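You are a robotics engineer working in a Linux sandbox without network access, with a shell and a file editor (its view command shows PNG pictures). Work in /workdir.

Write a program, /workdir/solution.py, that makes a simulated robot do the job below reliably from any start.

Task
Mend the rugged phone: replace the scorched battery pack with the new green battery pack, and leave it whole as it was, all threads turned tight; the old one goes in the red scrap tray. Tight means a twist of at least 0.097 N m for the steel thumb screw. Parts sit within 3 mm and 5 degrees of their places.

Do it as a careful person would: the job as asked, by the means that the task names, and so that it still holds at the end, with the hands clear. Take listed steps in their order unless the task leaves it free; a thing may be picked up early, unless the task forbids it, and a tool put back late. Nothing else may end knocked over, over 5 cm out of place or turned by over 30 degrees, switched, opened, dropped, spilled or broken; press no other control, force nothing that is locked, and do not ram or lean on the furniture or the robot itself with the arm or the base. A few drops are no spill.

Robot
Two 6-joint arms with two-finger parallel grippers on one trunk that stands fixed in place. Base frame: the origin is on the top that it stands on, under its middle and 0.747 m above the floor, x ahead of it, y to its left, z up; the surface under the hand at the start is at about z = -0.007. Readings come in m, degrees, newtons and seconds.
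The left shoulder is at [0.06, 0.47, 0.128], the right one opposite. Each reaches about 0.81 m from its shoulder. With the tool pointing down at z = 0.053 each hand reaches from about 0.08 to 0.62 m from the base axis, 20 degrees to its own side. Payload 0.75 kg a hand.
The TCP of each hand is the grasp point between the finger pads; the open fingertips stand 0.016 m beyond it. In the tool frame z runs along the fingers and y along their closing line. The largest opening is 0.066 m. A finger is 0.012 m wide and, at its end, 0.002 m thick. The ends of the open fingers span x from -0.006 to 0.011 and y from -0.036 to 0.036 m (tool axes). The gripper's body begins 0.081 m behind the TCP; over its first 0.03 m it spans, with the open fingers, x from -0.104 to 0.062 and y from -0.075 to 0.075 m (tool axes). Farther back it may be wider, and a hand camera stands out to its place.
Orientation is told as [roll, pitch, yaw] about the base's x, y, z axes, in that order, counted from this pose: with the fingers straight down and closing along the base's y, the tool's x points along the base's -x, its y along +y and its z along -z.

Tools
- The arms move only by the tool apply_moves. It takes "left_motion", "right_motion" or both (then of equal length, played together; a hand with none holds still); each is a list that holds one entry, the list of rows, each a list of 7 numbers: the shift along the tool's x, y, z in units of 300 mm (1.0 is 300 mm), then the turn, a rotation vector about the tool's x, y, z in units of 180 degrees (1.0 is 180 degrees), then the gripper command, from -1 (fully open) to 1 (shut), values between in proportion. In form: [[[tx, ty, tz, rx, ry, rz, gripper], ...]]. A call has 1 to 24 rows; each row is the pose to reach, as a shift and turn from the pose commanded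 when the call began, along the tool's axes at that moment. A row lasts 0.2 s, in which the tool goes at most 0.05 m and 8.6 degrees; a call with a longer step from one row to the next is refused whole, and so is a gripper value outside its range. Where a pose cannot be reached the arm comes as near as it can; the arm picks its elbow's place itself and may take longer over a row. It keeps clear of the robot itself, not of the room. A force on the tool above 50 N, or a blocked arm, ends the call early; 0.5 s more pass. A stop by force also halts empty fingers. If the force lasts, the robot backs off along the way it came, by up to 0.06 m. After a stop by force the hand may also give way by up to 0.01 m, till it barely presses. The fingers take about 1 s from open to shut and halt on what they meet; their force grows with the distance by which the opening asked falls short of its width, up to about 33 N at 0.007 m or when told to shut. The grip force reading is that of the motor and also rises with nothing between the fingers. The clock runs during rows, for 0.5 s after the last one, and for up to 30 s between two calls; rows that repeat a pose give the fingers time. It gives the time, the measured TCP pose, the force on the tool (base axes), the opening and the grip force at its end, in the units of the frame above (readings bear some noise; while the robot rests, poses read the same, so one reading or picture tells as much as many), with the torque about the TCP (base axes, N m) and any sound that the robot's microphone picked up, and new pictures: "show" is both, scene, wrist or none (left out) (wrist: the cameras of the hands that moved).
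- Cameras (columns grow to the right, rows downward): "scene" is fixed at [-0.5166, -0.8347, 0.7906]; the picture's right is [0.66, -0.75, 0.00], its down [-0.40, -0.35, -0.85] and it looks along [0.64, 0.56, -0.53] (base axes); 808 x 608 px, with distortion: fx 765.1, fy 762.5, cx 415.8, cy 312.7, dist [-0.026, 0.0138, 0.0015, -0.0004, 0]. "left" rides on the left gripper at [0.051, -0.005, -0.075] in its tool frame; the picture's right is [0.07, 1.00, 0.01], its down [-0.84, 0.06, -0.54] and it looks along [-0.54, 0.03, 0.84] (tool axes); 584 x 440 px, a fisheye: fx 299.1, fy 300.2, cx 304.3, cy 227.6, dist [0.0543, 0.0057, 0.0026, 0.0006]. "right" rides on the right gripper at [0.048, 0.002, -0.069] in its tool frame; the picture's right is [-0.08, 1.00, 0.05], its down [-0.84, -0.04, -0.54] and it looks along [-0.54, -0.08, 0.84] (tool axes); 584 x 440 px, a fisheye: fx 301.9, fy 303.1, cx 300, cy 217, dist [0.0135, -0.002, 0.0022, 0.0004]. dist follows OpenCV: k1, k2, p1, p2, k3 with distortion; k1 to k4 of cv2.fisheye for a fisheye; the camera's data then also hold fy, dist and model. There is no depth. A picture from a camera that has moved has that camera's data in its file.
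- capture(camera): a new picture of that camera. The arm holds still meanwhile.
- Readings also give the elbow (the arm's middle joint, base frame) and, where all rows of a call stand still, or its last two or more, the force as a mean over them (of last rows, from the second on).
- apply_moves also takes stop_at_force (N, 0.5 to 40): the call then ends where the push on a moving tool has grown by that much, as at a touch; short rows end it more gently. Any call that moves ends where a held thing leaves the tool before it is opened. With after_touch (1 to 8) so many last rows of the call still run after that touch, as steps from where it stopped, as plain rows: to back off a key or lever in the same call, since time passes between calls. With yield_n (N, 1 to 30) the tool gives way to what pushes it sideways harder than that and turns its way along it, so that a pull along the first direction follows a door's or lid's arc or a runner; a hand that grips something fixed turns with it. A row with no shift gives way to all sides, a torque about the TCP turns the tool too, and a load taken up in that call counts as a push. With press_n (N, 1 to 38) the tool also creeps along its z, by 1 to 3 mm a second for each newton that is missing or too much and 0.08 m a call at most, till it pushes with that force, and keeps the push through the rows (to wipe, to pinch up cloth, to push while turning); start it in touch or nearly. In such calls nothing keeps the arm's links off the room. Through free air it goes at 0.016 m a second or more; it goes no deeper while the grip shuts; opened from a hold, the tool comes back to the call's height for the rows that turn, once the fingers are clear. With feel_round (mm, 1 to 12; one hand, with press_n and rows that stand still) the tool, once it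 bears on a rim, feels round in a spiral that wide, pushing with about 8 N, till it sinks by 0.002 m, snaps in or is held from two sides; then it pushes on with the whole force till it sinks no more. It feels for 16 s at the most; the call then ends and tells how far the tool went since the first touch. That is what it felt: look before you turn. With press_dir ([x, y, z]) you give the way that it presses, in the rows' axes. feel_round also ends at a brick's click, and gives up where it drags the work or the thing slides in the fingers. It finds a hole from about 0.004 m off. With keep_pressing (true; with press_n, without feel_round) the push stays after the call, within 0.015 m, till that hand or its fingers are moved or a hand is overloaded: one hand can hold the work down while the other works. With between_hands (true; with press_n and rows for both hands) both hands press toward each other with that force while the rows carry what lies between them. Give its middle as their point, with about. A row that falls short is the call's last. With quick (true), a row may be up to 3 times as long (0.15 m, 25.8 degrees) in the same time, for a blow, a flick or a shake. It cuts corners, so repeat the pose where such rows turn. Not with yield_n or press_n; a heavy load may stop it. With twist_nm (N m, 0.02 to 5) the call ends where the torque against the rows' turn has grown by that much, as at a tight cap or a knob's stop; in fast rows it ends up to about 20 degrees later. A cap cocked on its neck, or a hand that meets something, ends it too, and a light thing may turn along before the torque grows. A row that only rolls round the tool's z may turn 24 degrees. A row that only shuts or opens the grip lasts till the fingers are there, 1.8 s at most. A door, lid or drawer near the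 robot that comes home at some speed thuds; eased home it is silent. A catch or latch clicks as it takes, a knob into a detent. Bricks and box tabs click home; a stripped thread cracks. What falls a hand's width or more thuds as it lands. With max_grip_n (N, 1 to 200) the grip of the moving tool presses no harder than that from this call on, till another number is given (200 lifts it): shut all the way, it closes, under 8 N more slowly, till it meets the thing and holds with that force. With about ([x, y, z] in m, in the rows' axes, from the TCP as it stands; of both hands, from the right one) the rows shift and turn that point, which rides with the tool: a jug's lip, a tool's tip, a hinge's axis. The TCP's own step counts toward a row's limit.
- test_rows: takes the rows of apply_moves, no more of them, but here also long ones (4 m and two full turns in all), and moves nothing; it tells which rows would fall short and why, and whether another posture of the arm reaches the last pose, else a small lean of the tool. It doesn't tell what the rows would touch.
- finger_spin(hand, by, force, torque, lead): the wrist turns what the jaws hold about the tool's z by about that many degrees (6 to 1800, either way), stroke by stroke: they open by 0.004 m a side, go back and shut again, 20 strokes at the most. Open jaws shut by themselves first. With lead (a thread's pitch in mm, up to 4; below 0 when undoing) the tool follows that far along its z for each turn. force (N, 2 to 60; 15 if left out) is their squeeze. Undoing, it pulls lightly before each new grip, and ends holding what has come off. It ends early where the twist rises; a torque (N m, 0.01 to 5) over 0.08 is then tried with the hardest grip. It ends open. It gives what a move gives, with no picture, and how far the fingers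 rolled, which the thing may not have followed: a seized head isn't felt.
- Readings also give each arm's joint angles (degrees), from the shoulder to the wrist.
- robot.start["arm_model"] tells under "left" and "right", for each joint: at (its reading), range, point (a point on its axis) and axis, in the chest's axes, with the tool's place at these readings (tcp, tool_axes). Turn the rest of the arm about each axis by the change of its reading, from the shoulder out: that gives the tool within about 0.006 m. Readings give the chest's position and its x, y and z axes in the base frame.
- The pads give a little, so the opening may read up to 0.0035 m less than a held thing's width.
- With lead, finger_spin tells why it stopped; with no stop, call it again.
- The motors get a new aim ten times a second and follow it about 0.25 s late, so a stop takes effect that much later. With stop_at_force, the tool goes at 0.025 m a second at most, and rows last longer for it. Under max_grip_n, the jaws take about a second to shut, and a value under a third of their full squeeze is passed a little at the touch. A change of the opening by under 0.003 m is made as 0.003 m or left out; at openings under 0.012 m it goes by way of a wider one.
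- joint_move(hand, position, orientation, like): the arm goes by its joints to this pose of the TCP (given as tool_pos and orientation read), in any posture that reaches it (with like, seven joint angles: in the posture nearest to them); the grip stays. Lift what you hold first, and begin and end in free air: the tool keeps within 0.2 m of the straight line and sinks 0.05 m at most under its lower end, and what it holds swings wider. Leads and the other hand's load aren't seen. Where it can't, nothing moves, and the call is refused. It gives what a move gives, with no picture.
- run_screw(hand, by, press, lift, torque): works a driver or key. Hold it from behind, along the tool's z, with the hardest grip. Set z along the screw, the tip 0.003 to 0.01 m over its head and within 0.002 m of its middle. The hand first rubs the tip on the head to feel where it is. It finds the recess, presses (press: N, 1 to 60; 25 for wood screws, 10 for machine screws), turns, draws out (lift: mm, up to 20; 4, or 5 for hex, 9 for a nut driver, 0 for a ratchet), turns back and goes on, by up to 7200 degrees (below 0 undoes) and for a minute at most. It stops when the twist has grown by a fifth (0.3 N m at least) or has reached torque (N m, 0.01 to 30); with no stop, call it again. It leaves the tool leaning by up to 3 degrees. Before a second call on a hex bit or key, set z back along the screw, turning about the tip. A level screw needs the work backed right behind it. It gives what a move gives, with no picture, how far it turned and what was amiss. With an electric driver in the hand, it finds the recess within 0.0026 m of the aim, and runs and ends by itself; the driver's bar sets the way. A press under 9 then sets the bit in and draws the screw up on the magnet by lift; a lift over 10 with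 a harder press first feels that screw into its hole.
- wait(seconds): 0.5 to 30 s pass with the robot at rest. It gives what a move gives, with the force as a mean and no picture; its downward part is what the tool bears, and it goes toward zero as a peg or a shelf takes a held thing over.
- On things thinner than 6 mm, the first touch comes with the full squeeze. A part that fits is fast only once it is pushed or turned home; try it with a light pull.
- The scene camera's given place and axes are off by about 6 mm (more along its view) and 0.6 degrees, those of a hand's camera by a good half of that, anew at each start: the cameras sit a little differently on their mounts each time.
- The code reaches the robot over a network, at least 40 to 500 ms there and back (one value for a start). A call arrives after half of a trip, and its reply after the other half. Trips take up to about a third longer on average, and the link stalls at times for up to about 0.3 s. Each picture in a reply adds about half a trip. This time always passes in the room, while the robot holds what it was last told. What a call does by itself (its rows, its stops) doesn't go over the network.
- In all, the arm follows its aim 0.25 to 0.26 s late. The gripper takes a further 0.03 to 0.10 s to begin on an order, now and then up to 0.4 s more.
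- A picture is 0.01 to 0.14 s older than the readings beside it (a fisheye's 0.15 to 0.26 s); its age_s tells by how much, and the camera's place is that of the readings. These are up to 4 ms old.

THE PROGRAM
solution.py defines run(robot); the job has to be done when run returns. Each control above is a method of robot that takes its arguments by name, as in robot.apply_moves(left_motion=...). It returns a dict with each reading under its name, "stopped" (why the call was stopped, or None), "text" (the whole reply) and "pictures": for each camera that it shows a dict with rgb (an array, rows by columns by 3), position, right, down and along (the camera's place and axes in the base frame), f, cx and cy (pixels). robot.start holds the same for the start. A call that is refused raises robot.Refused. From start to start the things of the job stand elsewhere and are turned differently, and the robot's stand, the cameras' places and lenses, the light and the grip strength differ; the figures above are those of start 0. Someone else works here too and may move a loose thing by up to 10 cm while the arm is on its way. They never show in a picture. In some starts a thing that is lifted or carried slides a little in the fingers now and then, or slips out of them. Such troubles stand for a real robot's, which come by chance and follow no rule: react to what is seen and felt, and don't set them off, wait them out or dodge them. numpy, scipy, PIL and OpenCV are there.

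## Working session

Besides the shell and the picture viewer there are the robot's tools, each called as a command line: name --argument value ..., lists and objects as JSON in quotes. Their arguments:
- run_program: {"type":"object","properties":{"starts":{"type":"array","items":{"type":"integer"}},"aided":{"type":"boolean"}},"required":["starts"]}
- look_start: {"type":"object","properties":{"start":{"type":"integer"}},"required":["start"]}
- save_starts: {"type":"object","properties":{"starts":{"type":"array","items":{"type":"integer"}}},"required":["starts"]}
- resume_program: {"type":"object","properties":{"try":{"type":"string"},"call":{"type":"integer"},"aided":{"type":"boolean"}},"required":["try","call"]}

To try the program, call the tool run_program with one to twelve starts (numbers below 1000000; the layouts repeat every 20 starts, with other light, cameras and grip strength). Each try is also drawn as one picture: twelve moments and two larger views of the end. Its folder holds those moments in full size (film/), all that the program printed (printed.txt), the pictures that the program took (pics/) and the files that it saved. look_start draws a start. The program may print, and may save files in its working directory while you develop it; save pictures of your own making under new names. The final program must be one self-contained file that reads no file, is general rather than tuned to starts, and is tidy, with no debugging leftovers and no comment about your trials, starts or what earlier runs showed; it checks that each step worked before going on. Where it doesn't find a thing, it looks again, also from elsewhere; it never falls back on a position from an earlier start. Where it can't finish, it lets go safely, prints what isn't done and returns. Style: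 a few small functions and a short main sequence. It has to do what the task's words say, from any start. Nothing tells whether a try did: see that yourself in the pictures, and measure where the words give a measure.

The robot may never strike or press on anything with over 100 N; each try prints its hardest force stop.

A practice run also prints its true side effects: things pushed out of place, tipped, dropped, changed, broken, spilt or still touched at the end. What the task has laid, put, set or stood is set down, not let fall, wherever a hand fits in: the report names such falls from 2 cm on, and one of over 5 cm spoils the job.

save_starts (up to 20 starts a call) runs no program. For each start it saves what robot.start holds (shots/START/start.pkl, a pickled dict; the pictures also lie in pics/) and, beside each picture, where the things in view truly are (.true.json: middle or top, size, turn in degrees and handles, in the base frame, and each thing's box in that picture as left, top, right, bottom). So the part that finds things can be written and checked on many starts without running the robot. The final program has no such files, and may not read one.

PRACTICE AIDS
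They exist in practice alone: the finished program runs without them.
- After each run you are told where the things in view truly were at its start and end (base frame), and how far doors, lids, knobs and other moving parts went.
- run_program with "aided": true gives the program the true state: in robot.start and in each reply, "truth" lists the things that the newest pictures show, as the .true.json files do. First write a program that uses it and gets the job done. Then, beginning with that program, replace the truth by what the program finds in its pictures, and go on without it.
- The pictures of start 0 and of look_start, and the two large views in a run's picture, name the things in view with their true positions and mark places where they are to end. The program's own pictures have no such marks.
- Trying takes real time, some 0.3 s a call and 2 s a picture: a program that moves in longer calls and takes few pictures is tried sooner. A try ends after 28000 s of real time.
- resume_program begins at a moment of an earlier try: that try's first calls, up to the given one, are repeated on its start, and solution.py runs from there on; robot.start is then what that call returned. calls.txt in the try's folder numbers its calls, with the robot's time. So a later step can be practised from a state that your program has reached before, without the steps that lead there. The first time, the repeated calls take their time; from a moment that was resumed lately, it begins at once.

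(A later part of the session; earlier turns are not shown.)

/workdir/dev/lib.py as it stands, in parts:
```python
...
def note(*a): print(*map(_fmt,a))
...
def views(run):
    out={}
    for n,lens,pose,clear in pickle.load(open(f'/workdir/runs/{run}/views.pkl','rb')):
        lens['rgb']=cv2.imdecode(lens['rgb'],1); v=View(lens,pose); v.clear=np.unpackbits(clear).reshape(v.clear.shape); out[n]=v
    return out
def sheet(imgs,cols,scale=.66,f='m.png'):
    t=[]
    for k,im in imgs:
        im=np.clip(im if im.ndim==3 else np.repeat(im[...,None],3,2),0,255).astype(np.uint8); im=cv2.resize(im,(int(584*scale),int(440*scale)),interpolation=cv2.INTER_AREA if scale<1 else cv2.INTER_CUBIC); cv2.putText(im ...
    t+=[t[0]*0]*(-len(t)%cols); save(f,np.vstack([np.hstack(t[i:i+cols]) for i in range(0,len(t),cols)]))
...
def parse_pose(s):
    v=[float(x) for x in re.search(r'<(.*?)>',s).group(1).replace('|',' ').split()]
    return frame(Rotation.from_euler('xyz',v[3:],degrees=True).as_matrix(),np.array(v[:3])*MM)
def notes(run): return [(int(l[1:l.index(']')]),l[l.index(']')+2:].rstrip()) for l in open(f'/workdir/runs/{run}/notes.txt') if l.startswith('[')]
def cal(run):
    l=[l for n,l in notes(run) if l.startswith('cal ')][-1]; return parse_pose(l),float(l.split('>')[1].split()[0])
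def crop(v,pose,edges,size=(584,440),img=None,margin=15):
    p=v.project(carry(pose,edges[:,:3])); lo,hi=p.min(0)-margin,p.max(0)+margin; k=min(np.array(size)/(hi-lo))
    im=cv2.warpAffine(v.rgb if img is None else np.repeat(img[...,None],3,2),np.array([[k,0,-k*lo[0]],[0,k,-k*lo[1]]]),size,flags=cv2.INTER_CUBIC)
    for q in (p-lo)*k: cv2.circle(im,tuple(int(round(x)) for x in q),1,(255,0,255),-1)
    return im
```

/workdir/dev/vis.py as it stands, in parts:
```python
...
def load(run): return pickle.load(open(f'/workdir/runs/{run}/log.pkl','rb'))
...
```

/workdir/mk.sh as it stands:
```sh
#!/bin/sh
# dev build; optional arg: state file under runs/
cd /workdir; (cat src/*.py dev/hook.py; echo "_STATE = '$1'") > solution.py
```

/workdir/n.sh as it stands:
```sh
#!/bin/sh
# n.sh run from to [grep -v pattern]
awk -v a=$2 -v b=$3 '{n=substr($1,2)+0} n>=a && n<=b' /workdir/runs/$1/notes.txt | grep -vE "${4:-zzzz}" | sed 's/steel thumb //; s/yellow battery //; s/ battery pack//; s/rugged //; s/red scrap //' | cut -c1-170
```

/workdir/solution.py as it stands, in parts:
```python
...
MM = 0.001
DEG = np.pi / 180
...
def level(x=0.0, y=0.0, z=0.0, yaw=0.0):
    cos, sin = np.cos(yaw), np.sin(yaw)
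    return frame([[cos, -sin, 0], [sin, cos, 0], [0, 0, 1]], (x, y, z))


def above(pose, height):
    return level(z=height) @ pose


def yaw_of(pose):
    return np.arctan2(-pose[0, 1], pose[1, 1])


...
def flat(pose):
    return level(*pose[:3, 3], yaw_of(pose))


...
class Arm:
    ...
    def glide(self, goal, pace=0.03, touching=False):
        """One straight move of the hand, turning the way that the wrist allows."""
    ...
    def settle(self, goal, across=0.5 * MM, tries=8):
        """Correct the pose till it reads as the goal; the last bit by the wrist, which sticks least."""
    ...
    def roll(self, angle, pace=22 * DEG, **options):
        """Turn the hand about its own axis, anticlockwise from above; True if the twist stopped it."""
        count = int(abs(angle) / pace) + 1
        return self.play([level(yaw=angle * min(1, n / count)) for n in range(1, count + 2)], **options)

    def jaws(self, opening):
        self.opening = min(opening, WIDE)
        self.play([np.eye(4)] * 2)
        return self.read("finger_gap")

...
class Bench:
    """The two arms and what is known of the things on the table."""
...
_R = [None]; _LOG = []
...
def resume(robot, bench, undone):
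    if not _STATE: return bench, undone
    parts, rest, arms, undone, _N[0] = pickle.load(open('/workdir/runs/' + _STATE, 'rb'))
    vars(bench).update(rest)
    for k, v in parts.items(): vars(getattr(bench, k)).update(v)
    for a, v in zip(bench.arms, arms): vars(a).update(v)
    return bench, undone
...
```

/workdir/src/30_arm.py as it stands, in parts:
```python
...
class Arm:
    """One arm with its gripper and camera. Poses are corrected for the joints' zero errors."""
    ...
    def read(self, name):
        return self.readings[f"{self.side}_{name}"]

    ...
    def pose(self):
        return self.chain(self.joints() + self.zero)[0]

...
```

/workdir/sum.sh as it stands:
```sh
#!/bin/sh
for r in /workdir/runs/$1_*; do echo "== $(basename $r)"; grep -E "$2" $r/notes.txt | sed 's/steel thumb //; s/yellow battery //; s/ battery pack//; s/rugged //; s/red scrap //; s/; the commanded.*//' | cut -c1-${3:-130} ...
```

run_program --starts '[0,2,3,8,13,9]' --aided true

```text
start 0: the program ran to its end; ended at 995 s after 687 calls; force stops 0; side effects: none; picture: runs/018_start0/film.png
truly, at the start (base frame, m): new green battery pack middle [0.296, 0.003, -0.001], turned -43.0 degrees; yellow battery cover middle [0.327, -0.174, 0.02], turned -95.0 degrees; steel thumb screw middle [0.331, -0.122, 0.023], turned 157.0 degrees; steel thumb screw middle [0.322, -0.225, 0.024], turned -164.0 degrees; red scrap tray top [0.287, -0.411, -0.003], turned -88.0 degrees; red scrap tray middle [0.287, -0.411, 0.007], turned -88.0 degrees; rugged phone middle [0.328, -0.162, 0.008], turned -95.0 degrees; leaflet middle [0.485, -0.27, 0.123], turned -98.0 degrees
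truly, at the end (base frame, m): yellow battery cover middle [0.326, -0.174, 0.02], turned -95.0 degrees; steel thumb screw middle [0.331, -0.123, 0.022], turned 101.0 degrees; steel thumb screw middle [0.322, -0.225, 0.022], turned 139.0 degrees; scorched battery pack middle [0.291, -0.409, 0.003], turned -91.0 degrees; red scrap tray top [0.287, -0.411, -0.003], turned -88.0 degrees; red scrap tray middle [0.287, -0.411, 0.007], turned -88.0 degrees; screenless blue phone middle [0.412, 0.459, 0.014], turned -137.0 degrees; leaflet middle [0.485, -0.27, 0.123], turned -98.0 degrees; ribbed parts rest middle [0.446, 0.423, 0.001], turned -137.0 degrees; rugged phone middle [0.328, -0.162, 0.008], turned -95.0 degrees; new white screen middle [0.476, 0.39, 0.011], turned -137.0 degrees; red press pad middle [0.292, 0.616, -0.002], turned -87.0 degrees
Trouble: stopped in row 5 (right hand): the held thing left the tool; the commanded pose is now the measured one
The phone is mended.

start 2: the program ran to its end; ended at 1080 s after 662 calls; force stops 0; side effects: none; picture: runs/018_start2/film.png
truly, at the start (base frame, m): new green battery pack middle [0.228, 0.104, 0.006], turned 67.0 degrees; yellow battery cover middle [0.367, -0.034, 0.028], turned -94.0 degrees; steel thumb screw middle [0.371, 0.022, 0.032], turned 110.0 degrees; steel thumb screw middle [0.363, -0.089, 0.031], turned -94.0 degrees; red scrap tray top [0.344, -0.254, 0.003], turned -107.0 degrees; rugged phone middle [0.368, -0.021, 0.015], turned -94.0 degrees; red scrap tray middle [0.344, -0.254, 0.014], turned -107.0 degrees; leaflet middle [0.593, -0.113, 0.138], turned -92.0 degrees; screenless blue phone middle [0.356, 0.498, 0.021], turned -83.0 degrees
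truly, at the end (base frame, m): yellow battery cover middle [0.367, -0.033, 0.028], turned -94.0 degrees; steel thumb screw middle [0.371, 0.022, 0.031], turned 13.0 degrees; steel thumb screw middle [0.362, -0.089, 0.031], turned 162.0 degrees; scorched battery pack middle [0.345, -0.251, 0.01], turned -105.0 degrees; red scrap tray top [0.344, -0.254, 0.003], turned -107.0 degrees; red scrap tray middle [0.344, -0.254, 0.014], turned -107.0 degrees; screenless blue phone middle [0.356, 0.498, 0.021], turned -83.0 degrees; ribbed parts rest middle [0.407, 0.504, 0.008], turned -83.0 degrees; new white screen middle [0.452, 0.51, 0.019], turned -83.0 degrees; rugged phone middle [0.368, -0.021, 0.015], turned -94.0 degrees; leaflet middle [0.593, -0.113, 0.138], turned -92.0 degrees
The phone is mended.

start 3: the program ran to its end; ended at 930 s after 632 calls; force stops 0; side effects: none; picture: runs/018_start3/film.png
truly, at the start (base frame, m): new green battery pack middle [0.368, 0.026, 0.003], turned 19.0 degrees; yellow battery cover middle [0.301, -0.12, 0.024], turned -93.0 degrees; steel thumb screw middle [0.304, -0.068, 0.028], turned -10.0 degrees; steel thumb screw middle [0.299, -0.171, 0.027], turned 38.0 degrees; red scrap tray top [0.254, -0.348, 0.001], turned -100.0 degrees; rugged phone middle [0.302, -0.108, 0.012], turned -93.0 degrees; leaflet middle [0.541, -0.051, 0.139], turned -94.0 degrees; red scrap tray middle [0.254, -0.348, 0.012], turned -100.0 degrees
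truly, at the end (base frame, m): yellow battery cover middle [0.301, -0.12, 0.024], turned -93.0 degrees; steel thumb screw middle [0.304, -0.068, 0.027], turned -105.0 degrees; steel thumb screw middle [0.299, -0.171, 0.027], turned -51.0 degrees; scorched battery pack middle [0.256, -0.347, 0.007], turned -101.0 degrees; red scrap tray top [0.254, -0.348, 0.001], turned -100.0 degrees; red scrap tray middle [0.254, -0.348, 0.012], turned -100.0 degrees; screenless blue phone middle [0.315, 0.48, 0.021], turned -69.0 degrees; ribbed parts rest middle [0.362, 0.498, 0.007], turned -69.0 degrees; new white screen middle [0.403, 0.514, 0.018], turned -69.0 degrees; rugged phone middle [0.302, -0.108, 0.012], turned -93.0 degrees; red press pad middle [0.19, 0.636, 0.002], turned -143.0 degrees; leaflet middle [0.541, -0.051, 0.139], turned -94.0 degrees
The phone is mended.

start 8: the program ran to its end; ended at 1466 s after 1071 calls; force stops 0; side effects: none; picture: runs/018_start8/film.png
truly, at the start (base frame, m): new green battery pack middle [0.242, 0.271, 0.002], turned 103.0 degrees; yellow battery cover middle [0.298, 0.057, 0.022], turned -83.0 degrees; steel thumb screw middle [0.292, 0.107, 0.025], turned 172.0 degrees; steel thumb screw middle [0.304, 0.006, 0.025], turned -83.0 degrees; red scrap tray top [0.312, -0.171, 0.0], turned -75.0 degrees; red scrap tray middle [0.312, -0.171, 0.01], turned -75.0 degrees; rugged phone middle [0.296, 0.068, 0.01], turned -83.0 degrees; leaflet middle [0.518, 0.16, 0.12], turned -84.0 degrees
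truly, at the end (base frame, m): yellow battery cover middle [0.299, 0.057, 0.022], turned -84.0 degrees; steel thumb screw middle [0.292, 0.107, 0.025], turned -70.0 degrees; steel thumb screw middle [0.303, 0.006, 0.025], turned 21.0 degrees; scorched battery pack middle [0.313, -0.167, 0.006], turned -79.0 degrees; red scrap tray top [0.312, -0.17, 0.0], turned -75.0 degrees; red scrap tray middle [0.312, -0.17, 0.01], turned -75.0 degrees; new white screen middle [0.315, 0.598, 0.016], turned -107.0 degrees; ribbed parts rest middle [0.271, 0.611, 0.005], turned -107.0 degrees; screenless blue phone middle [0.222, 0.625, 0.019], turned -107.0 degrees; rugged phone middle [0.296, 0.068, 0.01], turned -84.0 degrees; leaflet middle [0.518, 0.16, 0.12], turned -84.0 degrees
Trouble: the new pack does not go into its seat
Trouble: stopped in row 5 (left hand): the held thing left the tool; the commanded pose is now the measured one
Trouble: the new pack does not go into its seat
Trouble: the fingers did not get round the new pack
The phone is mended.

start 13: the program ran to its end; ended at 870 s after 558 calls; force stops 0; side effects: none; picture: runs/018_start13/film.png
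truly, at the start (base frame, m): new green battery pack middle [0.222, -0.038, -0.003], turned -156.0 degrees; yellow battery cover middle [0.346, -0.101, 0.019], turned -96.0 degrees; steel thumb screw middle [0.351, -0.047, 0.022], turned -96.0 degrees; steel thumb screw middle [0.341, -0.154, 0.023], turned -21.0 degrees; red scrap tray top [0.302, -0.336, -0.005], turned -96.0 degrees; leaflet middle [0.536, 0.017, 0.122], turned -90.0 degrees; rugged phone middle [0.347, -0.088, 0.007], turned -96.0 degrees; red scrap tray middle [0.302, -0.336, 0.006], turned -96.0 degrees; screenless blue phone middle [0.343, 0.417, 0.012], turned -43.0 degrees
truly, at the end (base frame, m): yellow battery cover middle [0.347, -0.101, 0.019], turned -96.0 degrees; steel thumb screw middle [0.352, -0.047, 0.022], turned -134.0 degrees; steel thumb screw middle [0.341, -0.155, 0.022], turned -35.0 degrees; scorched battery pack middle [0.305, -0.333, 0.001], turned -99.0 degrees; red scrap tray top [0.302, -0.336, -0.005], turned -96.0 degrees; red scrap tray middle [0.302, -0.336, 0.006], turned -96.0 degrees; screenless blue phone middle [0.343, 0.417, 0.012], turned -43.0 degrees; ribbed parts rest middle [0.377, 0.453, 0.0], turned -43.0 degrees; new white screen middle [0.407, 0.485, 0.01], turned -43.0 degrees; rugged phone middle [0.347, -0.089, 0.007], turned -96.0 degrees; red press pad middle [0.309, 0.7, -0.004], turned -43.0 degrees
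The phone is mended.

start 9: the program ran to its end; ended at 1595 s after 927 calls; force stops 1, the hardest at 50 N; side effects: none; picture: runs/018_start9/film.png
truly, at the start (base frame, m): new green battery pack middle [0.223, 0.171, 0.003], turned 99.0 degrees; yellow battery cover middle [0.358, 0.06, 0.023], turned -83.0 degrees; steel thumb screw middle [0.353, 0.109, 0.025], turned -83.0 degrees; steel thumb screw middle [0.364, 0.01, 0.027], turned -34.0 degrees; red scrap tray top [0.382, -0.156, 0.001], turned -83.0 degrees; red scrap tray middle [0.382, -0.156, 0.011], turned -83.0 degrees; rugged phone middle [0.357, 0.071, 0.011], turned -83.0 degrees; leaflet middle [0.544, 0.212, 0.135], turned -73.0 degrees
truly, at the end (base frame, m): yellow battery cover middle [0.358, 0.06, 0.023], turned -83.0 degrees; steel thumb screw middle [0.353, 0.109, 0.025], turned -68.0 degrees; steel thumb screw middle [0.365, 0.01, 0.025], turned 147.0 degrees; scorched battery pack middle [0.384, -0.151, 0.006], turned -82.0 degrees; red scrap tray top [0.382, -0.156, 0.001], turned -83.0 degrees; screenless blue phone middle [0.229, 0.594, 0.019], turned -74.0 degrees; red scrap tray middle [0.382, -0.156, 0.011], turned -83.0 degrees; ribbed parts rest middle [0.278, 0.608, 0.006], turned -74.0 degrees; new white screen middle [0.323, 0.621, 0.017], turned -74.0 degrees; leaflet middle [0.544, 0.212, 0.135], turned -73.0 degrees; rugged phone middle [0.357, 0.071, 0.011], turned -83.0 degrees
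Trouble: stopped in row 7 (left hand): the force on the tool passed its limit at 50 N (the readings are from after the stop); the commanded pose is now the measured one
Trouble: the fingers did not get hold of the screw
Trouble: stopped in row 9 (left hand): the held thing left the tool; the commanded pose is now the measured one
Trouble: stopped in row 3 (left hand): the held thing left the tool; the commanded pose is now the measured one
The phone is mended.
```

```bash
cd /workdir && ./sum.sh 018 'TROUBLE|TEXT|lift ' 100 | head -80
```

```text
== 018_start0
[259] lift 0.01036 [1.15 0.2 ] 0.9783
[270] TEXT [] F 23.94
[291] TEXT ['stopped in row 5 (right hand): the held thing left the tool
[291] TROUBLE stopped in row 5 (right hand): the held thing left the tool
[315] lift 0.01036 [0.96 0.56] 0.9217
[328] TEXT [] F 26.04
[376] lift 0.01087 [0.2  0.45] 0.932
[395] lift 0.009773 [-0.48 -0.06] 0.9238
[447] lift 0.01059 [0.64 0.89] 0.8333
== 018_start13
[222] lift 0.009312 [1.52 0.48] 0.8406
[233] TEXT [] F 24.17
[256] lift 0.01131 [1.21 0.85] 0.9302
[269] TEXT [] F 23.27
[320] lift 0.008765 [-0.32 -0.2 ] 0.912
== 018_start2
[252] lift 0.01102 [ 0.3  -0.53] 0.9787
[265] TEXT [] F 22.27
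[301] lift 0.008774 [ 0.38 -0.22] 0.9279
== 018_start3
[255] lift 0.008319 [ 0.43 -0.21] 0.8421
[267] TEXT [] F 24.21
[289] lift 0.0115 [0.52 0.16] 0.9323
[303] TEXT [] F 32.72
== 018_start8
[246] lift 0.008589 [-0.33 -0.01] 0.7
[290] lift 0.01073 [-0.04  0.33] 0.9341
[376] TEXT [] F 25.28
[377] TEXT [] F 31.88
[378] TEXT [] F 35.04
[398] lift 0.01112 [-0.06 -0.78] 0.9747
[409] lift 0.008016 [-0.26 -1.08] 0.9605
[421] lift 0.01038 [-0.01 -0.53] 0.974
[440] lift 0.01153 [-0.   -0.49] 0.9286
[451] lift 0.01093 [-0.05 -0.66] 0.9467
[462] lift 0.009704 [-0.13 -0.45] 0.9286
[462] TROUBLE the new pack does not go into its seat
[475] TEXT [] F 26.61
[476] TEXT [] F 32.67
[514] TEXT ['stopped in row 5 (left hand): the held thing left the tool
[514] TROUBLE stopped in row 5 (left hand): the held thing left the tool
[551] TEXT [] F 28.75
[552] TEXT [] F 33.88
[571] lift 0.01088 [-0.23 -0.03] 0.9174
[591] lift 0.009409 [-0.45 -0.25] 0.9083
[603] lift 0.008802 [-0.63 -0.32] 0.8879
[619] lift 0.008664 [-0.37 -0.1 ] 0.8943
[630] lift 0.01029 [-0.2 -0.1] 0.9292
[645] lift 0.008263 [-0.67 -0.28] 0.9204
[645] TROUBLE the new pack does not go into its seat
[657] TEXT [] F 22.33
[658] TEXT [] F 27.6
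[696] TEXT [] F 24.34
[697] TEXT [] F 31.71
[698] TROUBLE the fingers did not get round the new pack
[726] TEXT [] F 27.92
[727] TEXT [] F 38.47
[768] lift 0.01406 [-0.19 -0.08] 0.9313
== 018_start9
[260] lift 0.009406 [2.04 5.55] 0.92
[291] TEXT ['stopped in row 7 (left hand): the force on the tool passed its limit at 50 N (the readi
[291] TROUBLE stopped in row 7 (left hand): the force on the tool passed its limit at 50 N (the read
[324] lift 0.008326 [1.42 4.59] 0.9592
[382] TROUBLE the fingers did not get hold of the screw
[409] lift 0.008006 [ 0.72 -0.96] 0.8333
[454] lift 0.01148 [0.48 0.64] 0.9412
[713] TEXT ['stopped in row 9 (left hand): the held thing left the tool
[713] TROUBLE stopped in row 9 (left hand): the held thing left the tool
[834] TEXT ['stopped in row 3 (left hand): the held thing left the tool
[834] TROUBLE stopped in row 3 (left hand): the held thing left the tool
```

```bash
cd /workdir && ./n.sh 018_start9 236 412 'see |hold <' ; ./n.sh 018_start8 372 412 'see |ink'
```

```text
[238]    TRUE left screw cover [(0.359, 0.06, 0.023, -83.0, 0)]
[238]    TRUE left screw screw [(0.353, 0.11, 0.03, 143.0, 0), (0.365, 0.011, 0.03, 15.0, 0)]
[238]    TRUE left screw phone [(0.358, 0.071, 0.011, -83.0, 0)]
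[238] === next ['take the cover off'] t 431
[246] place cover <144.0 183.6 5.8|0.0 0.0 97.0> 0
[253]   lower <-0.7 -0.1 10.4|0.0 0.1 -0.1> [-0.6, 0.4, 1.5]
[254]   lower <-0.8 -0.3 4.5|0.0 0.0 -0.1> [0.5, -1.1, 2.8]
[255]   lower <0.0 -0.5 -0.6|-0.3 0.1 0.0> [-2.6, 2.2, 1.1]
[256] grasp <-0.0 -0.5 -0.5|-0.3 0.1 0.0>
[260] lift 0.009406 [2.04 5.55] 0.92
[261]   lower <-0.7 -1.3 5.3|-0.1 -0.1 -0.1> [0.4, -0.2, -0.4]
[262]   lower <-0.1 0.5 4.1|0.1 0.1 0.0> [-4.9, 6.0, 1.3]
[263]   lower <2.0 0.6 2.0|0.2 -0.4 -0.1> [-0.3, -1.6, 2.3]
[264]   lower <1.5 1.0 1.1|0.3 -0.4 -0.1> [-0.8, 0.9, 4.4]
[268]    TRUE released cover [(0.36, 0.059, 0.023, -83.0, 0)]
[268]    TRUE released screw [(0.35, 0.11, 0.03, 167.0, 0), (0.365, 0.01, 0.03, 14.0, 0)]
[268]    TRUE released phone [(0.357, 0.071, 0.011, -83.0, 0)]
[279]   lower <0.1 -1.3 12.3|-0.3 0.1 -0.1> [0.4, -0.7, 2.3]
[280]   lower <-0.3 -0.6 7.4|0.0 0.0 0.0> [-1.6, 2.5, 1.1]
[281]   lower <0.8 -0.5 1.6|-0.2 0.0 -0.2> [-3.2, 4.5, 1.1]
[282]   lower <1.4 0.5 1.4|0.1 -0.2 -0.1> [3.9, -7.3, -1.6]
[283]   lower <0.9 0.1 -1.4|0.0 -0.1 -0.1> [0.5, -1.2, -1.2]
[291] TEXT ['stopped in row 7 (left hand): the force on the tool passed its limit at 50 N (the readings are from after the stop); the commanded pose is now the measured o
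[291] TROUBLE stopped in row 7 (left hand): the force on the tool passed its limit at 50 N (the readings are from after the stop); the commanded pose is now the measured 
[292]    TRUE trouble cover [(0.36, 0.059, 0.023, -84.0, 0)]
[292]    TRUE trouble screw [(0.351, 0.11, 0.03, 167.0, 0), (0.365, 0.01, 0.03, 11.0, 0)]
[292]    TRUE trouble phone [(0.358, 0.07, 0.011, -83.0, 0)]
[304] place cover <144.0 183.6 5.8|0.0 0.0 97.0> 0
[317]   lower <0.0 -0.1 7.8|-0.1 -0.2 0.2> [1.4, -0.1, 1.9]
[318]   lower <-0.3 -0.2 4.4|-0.2 0.0 0.1> [0.3, 0.4, 2.7]
[319]   lower <-0.4 0.3 -0.5|0.0 -0.1 -0.0> [0.5, -2.0, 3.0]
[320] grasp <-0.1 0.2 -0.7|0.0 -0.1 -0.0>
[324] lift 0.008326 [1.42 4.59] 0.9592
[325]   lower <-0.8 -0.0 6.2|0.0 0.2 0.0> [-0.3, -0.1, 0.2]
[326]   lower <0.3 0.0 4.6|0.1 -0.0 0.0> [-1.6, 0.3, 1.2]
[327]   lower <0.3 0.2 2.3|0.1 -0.1 0.0> [-2.4, 2.3, 3.6]
[331]    TRUE released screw [(0.351, 0.11, 0.03, 166.0, 0), (0.365, 0.01, 0.03, 8.0, 0)]
[341]   lower <-0.2 -0.3 11.4|0.1 -0.3 -0.1> [0.6, -1.0, 3.0]
[342]   lower <-0.4 -0.4 9.5|-0.1 0.2 0.1> [-4.4, 8.2, -0.1]
[343]   lower <-2.1 -1.0 3.1|-0.3 0.6 0.1> [-2.5, 4.3, 1.3]
[344]   lower <-0.6 -0.4 -3.2|-0.0 0.0 -0.2> [1.7, -1.3, 1.9]
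[350] stroke 1 inf <1.4 -0.0 3.8|0.5 -0.0 26.8> -0.07 0.0141
[357] stroke 1 inf <-0.1 -0.4 0.5|-0.6 0.2 27.2> -0.09 0.0143
[366] stroke 1 inf <0.4 -0.7 2.8|-0.2 -0.1 27.0> -0.08 0.0143
[370]    TRUE left screw cover [(0.359, 0.06, 0.023, -83.0, 0)]
[370]    TRUE left screw screw [(0.35, 0.111, 0.03, 167.0, 0), (0.364, 0.01, 0.03, 12.0, 0)]
[370]    TRUE left screw phone [(0.357, 0.071, 0.011, -83.0, 0)]
[376]   lower <0.9 0.3 14.9|0.2 -0.3 0.1> [0.4, -0.3, 2.0]
[377]   lower <0.2 -0.1 11.1|0.1 -0.2 -0.1> [0.0, -1.0, 2.1]
[378]   lower <0.3 -0.3 5.4|-0.0 0.0 -0.1> [0.6, -2.0, 1.6]
[379]   lower <0.7 0.2 -0.0|-0.0 0.0 0.0> [0.0, 0.4, 1.7]
[382] TROUBLE the fingers did not get hold of the screw
[383]    TRUE trouble cover [(0.357, 0.061, 0.023, -83.0, 1)]
[383]    TRUE trouble screw [(0.346, 0.113, 0.03, 167.0, 2), (0.364, 0.011, 0.03, -8.0, 0)]
[396] place cover <144.0 183.6 5.8|0.0 0.0 97.0> 0
[403]   lower <1.1 0.6 8.9|0.1 0.0 0.1> [0.9, 0.4, 2.4]
[404]   lower <-1.0 -0.1 3.8|0.2 0.1 0.1> [1.1, -1.3, 2.2]
[405]   lower <-0.1 -0.8 0.0|-0.2 0.0 -0.3> [-3.2, 4.1, 0.2]
[406] grasp <0.4 -0.6 -0.1|-0.2 0.0 -0.3>
[409] lift 0.008006 [ 0.72 -0.96] 0.8333
[410]    TRUE picked cover [(0.356, 0.062, 0.031, -83.0, 0)]
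[410]    TRUE picked screw [(0.346, 0.113, 0.038, 167.0, 1), (0.363, 0.012, 0.033, -7.0, 0)]
[373]   lower <1.8 1.5 6.1|-0.2 -0.0 0.0> [-0.1, -0.7, 3.3]
[374]   lower <0.2 1.3 2.5|0.1 -0.4 -0.5> [-7.3, 5.4, 7.2]
[375]   lower <-0.9 1.8 2.2|0.4 0.0 0.2> [-6.4, 2.5, 16.3]
[376] TEXT [] F 25.28
[376]   lower <-1.0 1.7 2.0|0.4 0.0 0.2> [-9.0, 5.4, 23.0]
[377] TEXT [] F 31.88
[377]   lower <-1.1 1.5 1.7|0.3 0.1 0.2> [-10.9, 6.7, 29.2]
[378] TEXT [] F 35.04
[378]   lower <-1.2 1.6 1.6|0.3 0.2 0.3> [-12.1, 10.1, 31.3]
[379] grasp <-1.2 1.5 1.5|0.3 0.2 0.2>
[382]    TRUE picked new green [(0.242, 0.269, 0.02, 103.0, 0)]
[387] hold <0.4 0.1 10.9|0.4 1.8 180.0>
[387] aim <-1.6 -1.1 20.4|0.4 1.9 0.0> 0.8746
[391] hold <0.4 0.2 11.1|0.3 1.9 -179.9>
[391] aim <0.4 0.2 7.1|-0.6 -0.2 0.2> 0.8856
[392]   lower <-1.1 -0.7 4.2|0.2 0.0 -0.1> [0.2, -1.5, 1.9]
[393]   lower <-1.1 -0.1 3.5|-0.1 0.1 -0.0> [-5.1, 8.9, 5.6]
[394]   lower <-1.1 -0.1 3.5|-0.1 0.1 -0.0> [0.0, 1.7, 16.0]
[395] hold <0.4 0.2 11.1|0.3 2.0 -179.8>
[395] aim <1.3 0.1 3.3|0.4 -0.0 -0.0> 0.7652
[395]    TRUE lowered new green [(0.298, 0.056, 0.022, -84.0, 2)]
[395]    TRUE lowered phone [(0.297, 0.068, 0.01, -83.0, 0)]
[398] hold <0.4 0.2 11.0|0.3 2.0 -179.9>
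[398] lift 0.01112 [-0.06 -0.78] 0.9747
[399] hold <0.4 0.2 11.1|0.3 1.9 -179.9>
[399] aim <1.0 0.1 14.6|0.6 -0.0 0.0> 0.9501
[403] hold <0.4 0.2 11.1|0.2 1.9 -179.8>
[403] aim <0.4 -0.6 7.7|-0.3 -0.4 -0.0> 0.904
[404]   lower <0.8 -0.6 5.1|0.1 -0.0 0.1> [-0.1, -0.5, 2.0]
[405]   lower <2.5 -0.2 4.3|0.2 -0.6 0.1> [-0.2, -1.0, 7.9]
[406]   lower <2.8 -0.2 3.9|0.2 -0.8 0.2> [1.3, -0.9, 13.5]
[407] hold <2.2 0.1 10.7|0.6 1.6 179.7>
[407] aim <-4.7 0.3 3.1|0.2 0.5 -0.2> 0.7564
[407]    TRUE lowered new green [(0.299, 0.052, 0.023, -84.0, 0)]
[409] hold <0.5 0.1 11.1|0.6 2.7 179.7>
[409] lift 0.008016 [-0.26 -1.08] 0.9605
[410] hold <0.5 0.1 11.0|0.5 2.8 179.8>
[410] aim <-2.3 1.5 11.9|0.2 1.7 -0.1> 0.9427
```

```bash
cd /workdir && ./n.sh 018_start9 412 930 | grep -E 'TRUE.*(screw \[|cover)|TROUBLE|===' | cut -c1-120;  cat > /tmp/e2.py <<'E'
exec(open('/workdir/dev/lib.py').read())
T=[]; run='018_start9'; V=views(run); N=notes(run); s=cal(run)[1]
K={n:parse_pose(l) for n,l in N if l.startswith('see cover') and 236<n<900}; print(list(K))
for k in [k for k in K if k in (240,371,372,373,374,375) or 265<k<275 or 382<k<392 or 640<k<700 or 780<k<800][:12]:
    T.append((k,crop(V[k],K[k],np.array([(.03,.03,0),(.03,-.03,0),(.07,.03,0),(.07,-.03,.01),(.053*s,0,0),(.053*s,0,.012)]))))
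sheet(T,4,.66)
E
python /tmp/e2.py
```

```text
[424]    TRUE released cover [(0.145, 0.177, 0.002, -83.0, 0)]
[424]    TRUE released screw [(0.134, 0.228, 0.009, 167.0, 1), (0.151, 0.128, 0.009, -7.0, 2)]
[424] === next ['put the scorched pack in the tray'] t 717.5
[509] === next ['fit the new pack'] t 862.9
[568] === next ['put the cover on'] t 964.1
[596]    TRUE picked cover [(0.146, 0.177, 0.014, -83.0, 0)]
[596]    TRUE picked screw [(0.136, 0.228, 0.02, 167.0, 1), (0.152, 0.128, 0.017, -5.0, 0)]
[621]    TRUE lowered cover [(0.359, 0.058, 0.023, -83.0, 0)]
[621]    TRUE lowered screw [(0.348, 0.109, 0.03, 167.0, 2), (0.365, 0.01, 0.03, -7.0, 0)]
[625]    TRUE released screw [(0.348, 0.11, 0.03, 167.0, 1), (0.365, 0.01, 0.03, -7.0, 0)]
[628] === next ['start the right screw'] t 1054
[689]    TRUE left screw cover [(0.358, 0.06, 0.023, -84.0, 0)]
[689]    TRUE left screw screw [(0.349, 0.111, 0.03, 167.0, 0), (0.365, 0.01, 0.027, 156.0, 0)]
[689] === next ['tighten the left screw'] t 1163
[713] TROUBLE stopped in row 9 (left hand): the held thing left the tool; the commanded pose is now the measured one
[714]    TRUE trouble cover [(0.357, 0.061, 0.023, -81.0, 0)]
[714]    TRUE trouble screw [(0.346, 0.112, 0.03, 149.0, 0), (0.364, 0.011, 0.027, 170.0, 0)]
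[834] TROUBLE stopped in row 3 (left hand): the held thing left the tool; the commanded pose is now the measured one
[835]    TRUE trouble cover [(0.358, 0.06, 0.023, -83.0, 0)]
[835]    TRUE trouble screw [(0.353, 0.108, 0.025, -60.0, 0), (0.364, 0.01, 0.027, 165.0, 0)]
[862]    TRUE left screw screw [(0.353, 0.109, 0.025, -68.0, 0), (0.365, 0.01, 0.027, 165.0, 0)]
[862] === next ['tighten the right screw'] t 1476
[923]    TRUE left screw screw [(0.353, 0.109, 0.025, -68.0, 0), (0.365, 0.01, 0.025, 147.0, 0)]
[923] === next ['check the cover'] t 1588
[925] === next [] t 1590
[240, 250, 252, 256, 260, 271, 273, 298, 308, 310, 316, 320, 324, 334, 336, 372, 374, 390, 400, 402, 406, 409, 414, 570, 587, 589, 593, 600, 604, 608, 612, 614, 621, 628, 630, 632, 693, 695, 721, 723, 841, 843, 864, 866]
```

View /workdir/pics/m.png

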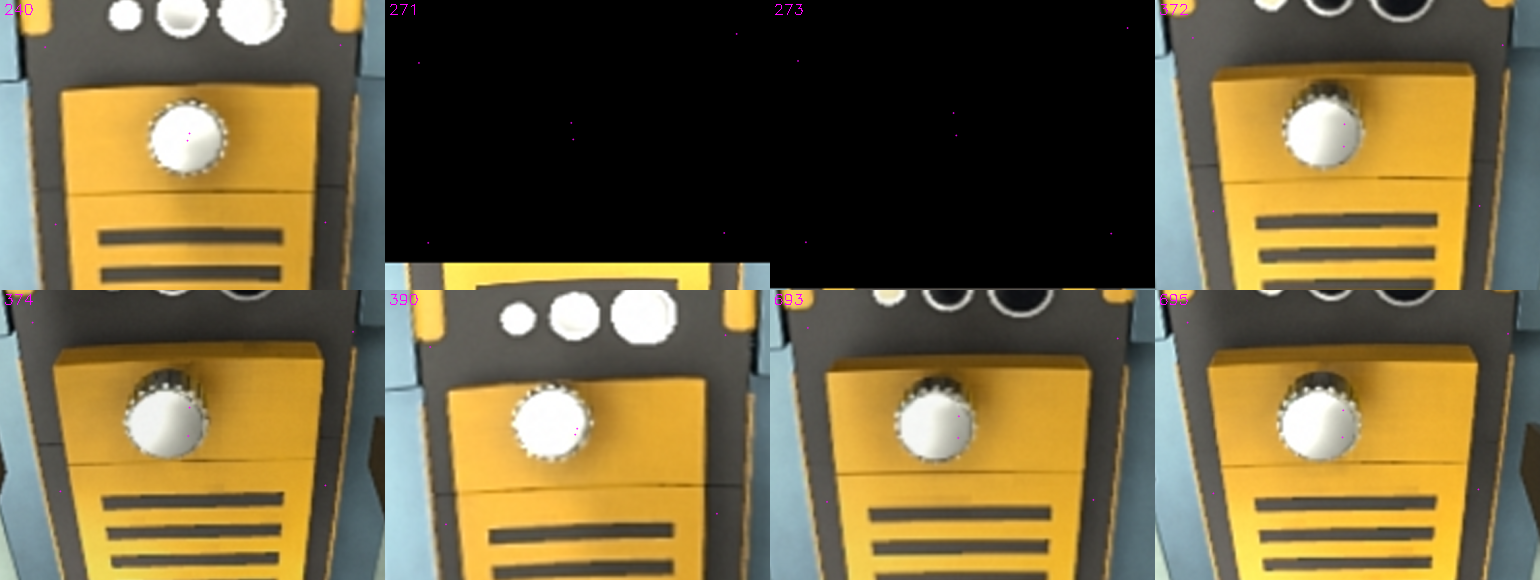

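```bash
cd /workdir && cat > dev/tr.py <<'E'
exec(open('/workdir/dev/lib.py').read())
np.set_printoptions(precision=2)
run,side,a,b=sys.argv[1],sys.argv[2],int(sys.argv[3]),int(sys.argv[4])
start, log = pickle.load(open(f'/workdir/runs/{run}/log.pkl','rb'))
st=pickle.load(open(sorted(glob.glob(f'/workdir/runs/{run}/state*.pkl'))[0],'rb'))
arm = Arm(None, side, dict(start)); arm.zero=st[2][side=='right']['zero']
for i,(n,kw,o) in enumerate(log):
    if n!='apply_moves': continue
    arm.readings.update(o)
    if side+'_motion' in kw and a<=i+1<=b:
        r=kw[side+'_motion'][0]; note(i+1,len(r),np.round(np.array(r[-1])*([300]*3+[180]*3+[1]),1),arm.pose(),arm.read('contact_force'),arm.read('torque'),arm.read('finger_gap'),arm.read('gripper_force'))
E
python dev/tr.py 018_start9 left 280 293;  python dev/tr.py 018_start9 left 822 836; ./n.sh 018_start9 40 240 | grep -E 'stroke|TRUE.*screw \[' | cut -c1-100
```

```text
280 4 [-0.3  1.   2.2 -0.4 -0.3 -0.1  0.1] <366.9 13.9 37.9|0.0 0.0 -83.0> [-1.6, 2.5, 1.1] [0.0, 0.1, -0.07] 0.0299 0.1
281 4 [-0.1 -0.   6.7  0.1  0.2  0.2  0.1] <367.1 12.8 32.1|-0.2 0.0 -83.2> [-3.2, 4.5, 1.1] [0.06, -0.02, 0.05] 0.0299 0
282 2 [ -1.2   0.5 -11.5  -0.8  -1.2  -0.2   0.1] <368.2 12.3 31.9|0.1 -0.2 -83.1> [3.9, -7.3, -1.6] [0.05, 0.0, -0.03] 0.0299 0.1
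283 3 [ 0.4 -0.3  4.5  0.2  0.3  0.1  0.1] <367.7 12.7 29.1|0.0 -0.1 -83.1> [0.5, -1.2, -1.2] [-0.04, -0.08, -0.05] 0.0299 0
284 8 [  0.    0.    0.    0.    0.  133.    0.1] <366.6 14.2 27.4|-0.0 -0.1 144.4> [0.0, -1.5, -2.1] [-0.03, -0.1, 0.05] 0.0299 0
285 2 [ 3.1  0.5 -0.3 -0.   0.1  0.8  0.1] <368.7 11.1 33.0|0.2 0.6 143.3> [-5.6, 6.8, -1.6] [-0.06, -0.1, 0.04] 0.0299 0.1
286 2 [-5.6 -1.8  5.1  0.4 -1.2 -1.1  0.1] <367.7 13.0 33.4|-0.1 0.1 143.7> [1.1, -2.2, 1.5] [0.07, 0.05, -0.05] 0.0299 0.1
287 2 [-0.4 -0.3  3.  -0.1 -0.1 -0.3  0.1] <365.9 14.5 27.3|-0.0 -0.2 144.2> [3.9, -4.9, 2.2] [0.1, -0.01, -0.08] 0.0299 0.1
288 2 [ 4.   1.4 -3.9 -0.1  0.5  0.7  0.1] <366.8 13.3 32.9|0.1 -0.1 144.0> [-7.8, 9.3, -0.8] [-0.03, -0.12, 0.07] 0.0299 0
289 2 [-2.8 -1.   5.   0.3 -0.4 -0.   0.1] <367.9 12.8 32.5|0.1 0.1 144.0> [0.9, -1.3, 2.7] [0.03, 0.03, 0.07] 0.0299 0.1
290 2 [0. 0. 0. 0. 0. 0. 1.] <367.6 12.5 30.6|0.0 0.2 144.0> [4.1, -8.1, 6.9] [0.05, 0.13, 0.07] 0.0143 33.1
291 9 [   0.    0.    0.   -0.   -0. -160.    1.] <371.1 22.2 31.0|-0.9 1.0 -118.6> [3.9, -4.6, 2.5] [-0.05, -0.06, 0.05] 0.0099 33.5
293 2 [0.  0.  0.  0.  0.  0.  0.3] <370.5 22.6 31.5|-1.1 1.0 -118.7> [-3.9, 4.9, -0.9] [0.0, -0.08, 0.0] 0.022 0.2
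822 2 [-1.8  0.2 -1.8  0.1 -0.2 -0.4  0.1] <350.9 113.1 32.3|0.2 -0.1 -51.1> [-3.5, 4.0, -1.2] [-0.11, 0.0, 0.0] 0.0301 0
823 2 [ 4.6 -0.2  1.6  0.2  0.4 -0.2  0.1] <349.4 113.1 30.9|-0.0 -0.1 -51.0> [4.4, -5.6, 0.5] [0.1, 0.02, -0.06] 0.0301 0
824 2 [-2.  -0.7 -2.4 -0.4 -0.4  0.1  0.1] <349.4 114.6 30.7|0.2 0.1 -50.7> [-1.8, 3.3, -0.9] [-0.01, 0.03, -0.03] 0.0301 0
825 2 [0. 0. 0. 0. 0. 0. 1.] <350.3 115.3 30.9|0.4 0.1 -50.8> [-2.2, 2.3, -0.1] [0.07, -0.04, -0.09] 0.0143 33.2
826 9 [  0.   0.   0.   0.   0. 160.   1.] <356.8 123.3 30.6|0.2 1.2 -100.9> [-0.6, 4.3, 3.0] [-0.07, -0.04, -0.07] 0 25.3
827 5 [ 0.  0.  0.  0.  0. 15.  1.] <357.3 123.1 30.7|-0.0 1.2 -115.5> [0.8, 2.7, -0.4] [0.06, 0.06, 0.07] 0 25.4
828 2 [0.  0.  0.  0.  0.  0.  0.1] <354.0 120.3 30.7|-0.2 0.7 -115.8> [-2.8, 4.3, 0.0] [-0.01, -0.04, 0.05] 0.0299 0.1
829 4 [  0.    0.    0.    0.    0.  -65.8   0.1] <354.0 119.5 30.5|0.5 0.3 -50.4> [-2.6, 3.9, -0.8] [0.03, 0.03, -0.08] 0.0299 0.1
830 2 [-3.7 -8.1 -0.2  0.5 -0.5  0.8  0.1] <349.2 111.9 31.5|0.3 -0.3 -51.2> [-4.0, 5.9, -0.4] [0.03, -0.06, -0.05] 0.0299 0
831 2 [ 4.1  6.2  2.2  0.3  0.7 -0.8  0.1] <350.4 113.0 31.7|-0.0 -0.2 -50.9> [0.4, -2.2, 1.7] [0.1, 0.01, 0.04] 0.0299 0.1
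832 2 [-1.  -1.2 -3.3 -0.2 -0.3 -0.2  0.1] <349.8 114.2 31.6|0.1 0.1 -50.7> [-0.8, 1.0, -0.3] [-0.1, -0.02, -0.08] 0.0299 0
833 2 [0. 0. 0. 0. 0. 0. 1.] <350.5 114.7 31.6|0.2 0.0 -50.5> [0.7, -1.8, -0.7] [0.06, 0.02, -0.08] 0.0143 33.1
834 9 [  0.   0.   0.   0.   0. 160.   1.] <353.8 123.8 31.0|-0.5 1.2 -99.1> [1.6, -1.4, -0.3] [0.02, 0.07, -0.03] 0 26.2
836 2 [0.  0.  0.  0.  0.  0.  0.6] <353.9 123.9 31.0|-0.5 1.3 -99.0> [1.0, -0.8, -0.5] [0.04, 0.08, -0.06] 0.0121 0
[61] stroke 1 inf <0.5 0.3 -1.0|0.0 -0.4 26.9> -0.09 0.0143
[70] stroke 1 inf <-1.0 -1.2 1.9|-0.2 0.4 26.3> -0.06 0.0143
[79] stroke 1 inf <2.2 0.5 -1.6|-0.0 -0.8 26.5> -0.09 0.0143
[88] stroke 1 inf <0.6 0.5 -0.4|-0.2 -0.2 26.1> -0.07 0.0141
[94] stroke 1 inf <0.6 0.3 -0.0|-0.1 -0.1 26.7> -0.08 0.0143
[101] stroke 1 inf <0.5 -0.2 1.4|-0.1 -0.0 27.0> -0.07 0.0143
[110] stroke 1 inf <0.6 0.0 2.1|-0.0 -0.1 26.2> -0.07 0.0141
[118] stroke 1 inf <0.6 0.4 2.3|0.0 -0.1 26.8> -0.08 0.0143
[124] stroke 1 inf <1.9 0.6 -0.8|0.1 -0.9 26.6> -0.07 0.0143
[131] stroke 1 inf <0.8 0.0 -0.5|0.0 -0.1 26.7> -0.07 0.0143
[136] stroke 1 inf <-0.3 -1.1 -0.5|-0.2 0.3 26.2> -0.12 0.0143
[141] stroke 1 inf <0.1 0.2 1.0|0.3 0.1 25.9> -0.1 0.0143
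[145] stroke 1 inf <0.0 0.1 0.9|0.2 0.1 26.5> -0.33 0.0143
[149] stroke 1 inf <0.2 -0.2 1.1|0.2 0.1 26.0> -0.32 0.0143
[153] stroke 1 inf <-0.3 -0.6 0.9|0.2 0.2 26.2> -0.32 0.0143
[157]    TRUE left screw screw [(0.352, 0.109, 0.025, -83.0, 0), (0.364, 0.011, 0.03, 15.0, 0)]
[171] stroke 1 inf <0.0 -0.3 -0.8|0.1 -0.1 31.2> -0.09 0.0141
[175] stroke 1 inf <0.4 -0.4 -0.6|0.2 -0.2 32.4> -0.06 0.0143
[180] stroke 1 inf <0.6 -0.3 0.2|0.3 -0.2 31.6> -0.11 0.0143
[185] stroke 1 inf <0.6 -0.0 0.7|0.4 -0.2 31.9> -0.04 0.0143
[189] stroke 1 inf <0.9 0.2 1.3|0.5 -0.2 31.6> -0.13 0.0143
[196] stroke 1 inf <0.9 0.3 1.2|0.1 -0.2 32.5> -0.09 0.0141
[202] stroke 1 inf <0.9 -0.1 -0.4|-0.3 -0.0 31.8> -0.06 0.0143
[206] stroke 1 inf <0.9 -0.1 -0.0|-0.3 -0.0 32.0> -0.08 0.0143
[210] stroke 1 inf <0.0 -0.5 -0.4|-0.3 0.2 32.5> -0.12 0.0143
[214] stroke 1 inf <0.6 -0.0 -0.1|-0.2 -0.0 32.0> -0.05 0.0143
[218] stroke 1 inf <0.5 0.0 -0.2|-0.3 -0.0 32.0> -0.06 0.0143
[222] stroke 1 inf <0.9 0.2 0.2|-0.3 -0.0 32.5> -0.07 0.0143
[226] stroke 1 inf <0.4 -0.2 0.2|-0.4 0.1 32.0> -0.1 0.0143
[230] stroke 1 inf <1.0 1.0 0.6|-0.3 -0.1 32.1> -0.1 0.0143
[234] stroke 1 inf <0.4 0.6 -0.6|-0.3 -0.0 32.4> -0.08 0.0143
[238]    TRUE left screw screw [(0.353, 0.11, 0.03, 143.0, 0), (0.365, 0.011, 0.03, 15.0, 0)]
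```

```bash
cd /workdir && for r in runs/01[678]*; do echo $r $(grep 'stroke 1' $r/notes.txt | awk '{printf "%d ", -$(NF-1)*100}'); done; ls runs/018_start9/state*
cat > dev/x.py <<'E'

def T(tag):
    _R[0].capture(camera=_R[0].last); note(tag, _TRUTH['steel thumb screw'], _TRUTH['yellow battery cover'], _TRUTH.get('rugged phone'))
def _run(robot):
    bench, _ = resume(robot, Bench(robot), []); arm = bench.left; robot.last = 'left'; arm.opening = .03
    def S(tag): note(tag, arm.pose(), arm.read('contact_force'), arm.read('torque'), arm.read('finger_gap')); T('   ')
    head = flat(arm.pose()); S('begin')
    arm.roll(-80 * DEG); arm.settle(level(*head[:3, 3], yaw_of(arm.pose())), .5 * MM); arm.jaws(0); S('grip')
    arm.roll(20 * DEG, pace=5 * DEG); S('ccw20')
    arm.roll(-60 * DEG, pace=8 * DEG); S('cw60')
    arm.roll(50 * DEG, pace=8 * DEG); S('ccw50')
    arm.roll(30 * DEG, pace=8 * DEG); S('ccw30')
    arm.glide(above(arm.pose(), .003), pace=.001); S('up')
    arm.roll(30 * DEG, pace=8 * DEG); S('ccw30')
    arm.jaws(.03); S('open')
E
./mk.sh 018_start9/$(ls runs/018_start9 | grep -E 'state[0-9][0-9].pkl'); cat dev/x.py >> solution.py
```

```text
runs/016_start0 7 7 -1 6 8 7 7 9 11 8 7 7 6 7 4 9 9 3 7 9 5 15 10 8 3 11 10 11 12 9
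runs/016_start1 10 7 12 8 9 5 9 4 10 10 6 9 12 8 11 12 13 12 13 13 12 7 7 10 5 5 11 9 7 9 10 8 6 8 11 7 12 8 11 5 9 5 11 4 10
runs/016_start2 10 11 11 9 11 13 10 8 9 10 9 10 11 12 8 7 7 9 9 9 8 8 6 8 7 9 7 8 8 9 9 11 6 13 8 8 11 9 9 11 10 11 10 9 7
runs/017_start13 8 13 7 13 7 6 10 10 12 12 7 10 9 5 3 12 8 6 2 7 8 5 12 3 5 11 2 3 1 5 7 8 6 5 8 6 10 5 8 6 9 10 4 5 13
runs/017_start3 6 3 10 8 7 8 8 10 11 8 9 5 8 13 8 11 11 10 8 11 13 13 13 10 12 12 7 12 9 12
runs/017_start8 11 10 10 12 9 8 7 9 10 8 9 7 13 11 10 9 11 14 8 6 15 9 9 7 12 11 5 10 6 9
runs/018_start0 7 9 10 1 7 5 13 3 5 9 1 11 5 5 4 12 8 3 10 8 5 9 6 8 5 10 17 10 7 9
runs/018_start13 16 9 9 13 9 7 9 6 9 11 9 8 6 7 7 6 9 10 4 9 11 7 5 9 5 9 7 8 5 9
runs/018_start2 12 11 11 8 9 12 10 5 11 14 8 12 9 10 9 11 10 12 11 15 12 13 10 12 9 11 22 24 12 19
runs/018_start3 8 13 10 11 6 12 14 9 6 8 11 10 5 12 6 5 9 8 5 12 10 7 10 12 7 10 8 9 7 8
runs/018_start8 10 7 8 8 13 13 9 11 9 8 9 12 12 8 10 6 15 10 14 11 7 5 8 13 12 9 15 10 11 9
runs/018_start9 9 6 9 7 8 7 7 8 7 7 12 10 33 32 32 9 6 11 4 13 9 6 8 12 5 6 7 10 10 8 7 9 8
runs/018_start9/state157.pkl
runs/018_start9/state238.pkl
runs/018_start9/state424.pkl
runs/018_start9/state47.pkl
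runs/018_start9/state509.pkl
runs/018_start9/state568.pkl
runs/018_start9/state628.pkl
runs/018_start9/state689.pkl
runs/018_start9/state862.pkl
runs/018_start9/state923.pkl
runs/018_start9/state925.pkl
```

resume_program --try "018_start9" --call 146 --aided true

```text
start 9: the program ran to its end; ended at 289 s after 28 calls; force stops 0; side effects: the hand isn't clear of mend old; picture: runs/019_start9/film.png
truly, at the start (base frame, m): new green battery pack middle [0.223, 0.171, 0.003], turned 99.0 degrees; yellow battery cover middle [0.358, 0.06, 0.023], turned -83.0 degrees; steel thumb screw middle [0.353, 0.109, 0.025], turned -83.0 degrees; steel thumb screw middle [0.364, 0.01, 0.027], turned -34.0 degrees; red scrap tray top [0.382, -0.156, 0.001], turned -83.0 degrees; red scrap tray middle [0.382, -0.156, 0.011], turned -83.0 degrees; rugged phone middle [0.357, 0.071, 0.011], turned -83.0 degrees; leaflet middle [0.544, 0.212, 0.135], turned -73.0 degrees
truly, at the end (base frame, m): new green battery pack middle [0.223, 0.171, 0.003], turned 99.0 degrees; yellow battery cover middle [0.358, 0.06, 0.023], turned -83.0 degrees; steel thumb screw middle [0.352, 0.109, 0.025], turned -83.0 degrees; steel thumb screw middle [0.364, 0.011, 0.03], turned 69.0 degrees; red scrap tray top [0.382, -0.156, 0.001], turned -83.0 degrees; rugged phone middle [0.357, 0.071, 0.011], turned -83.0 degrees; red scrap tray middle [0.382, -0.156, 0.011], turned -83.0 degrees; leaflet middle [0.544, 0.212, 0.135], turned -73.0 degrees
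```

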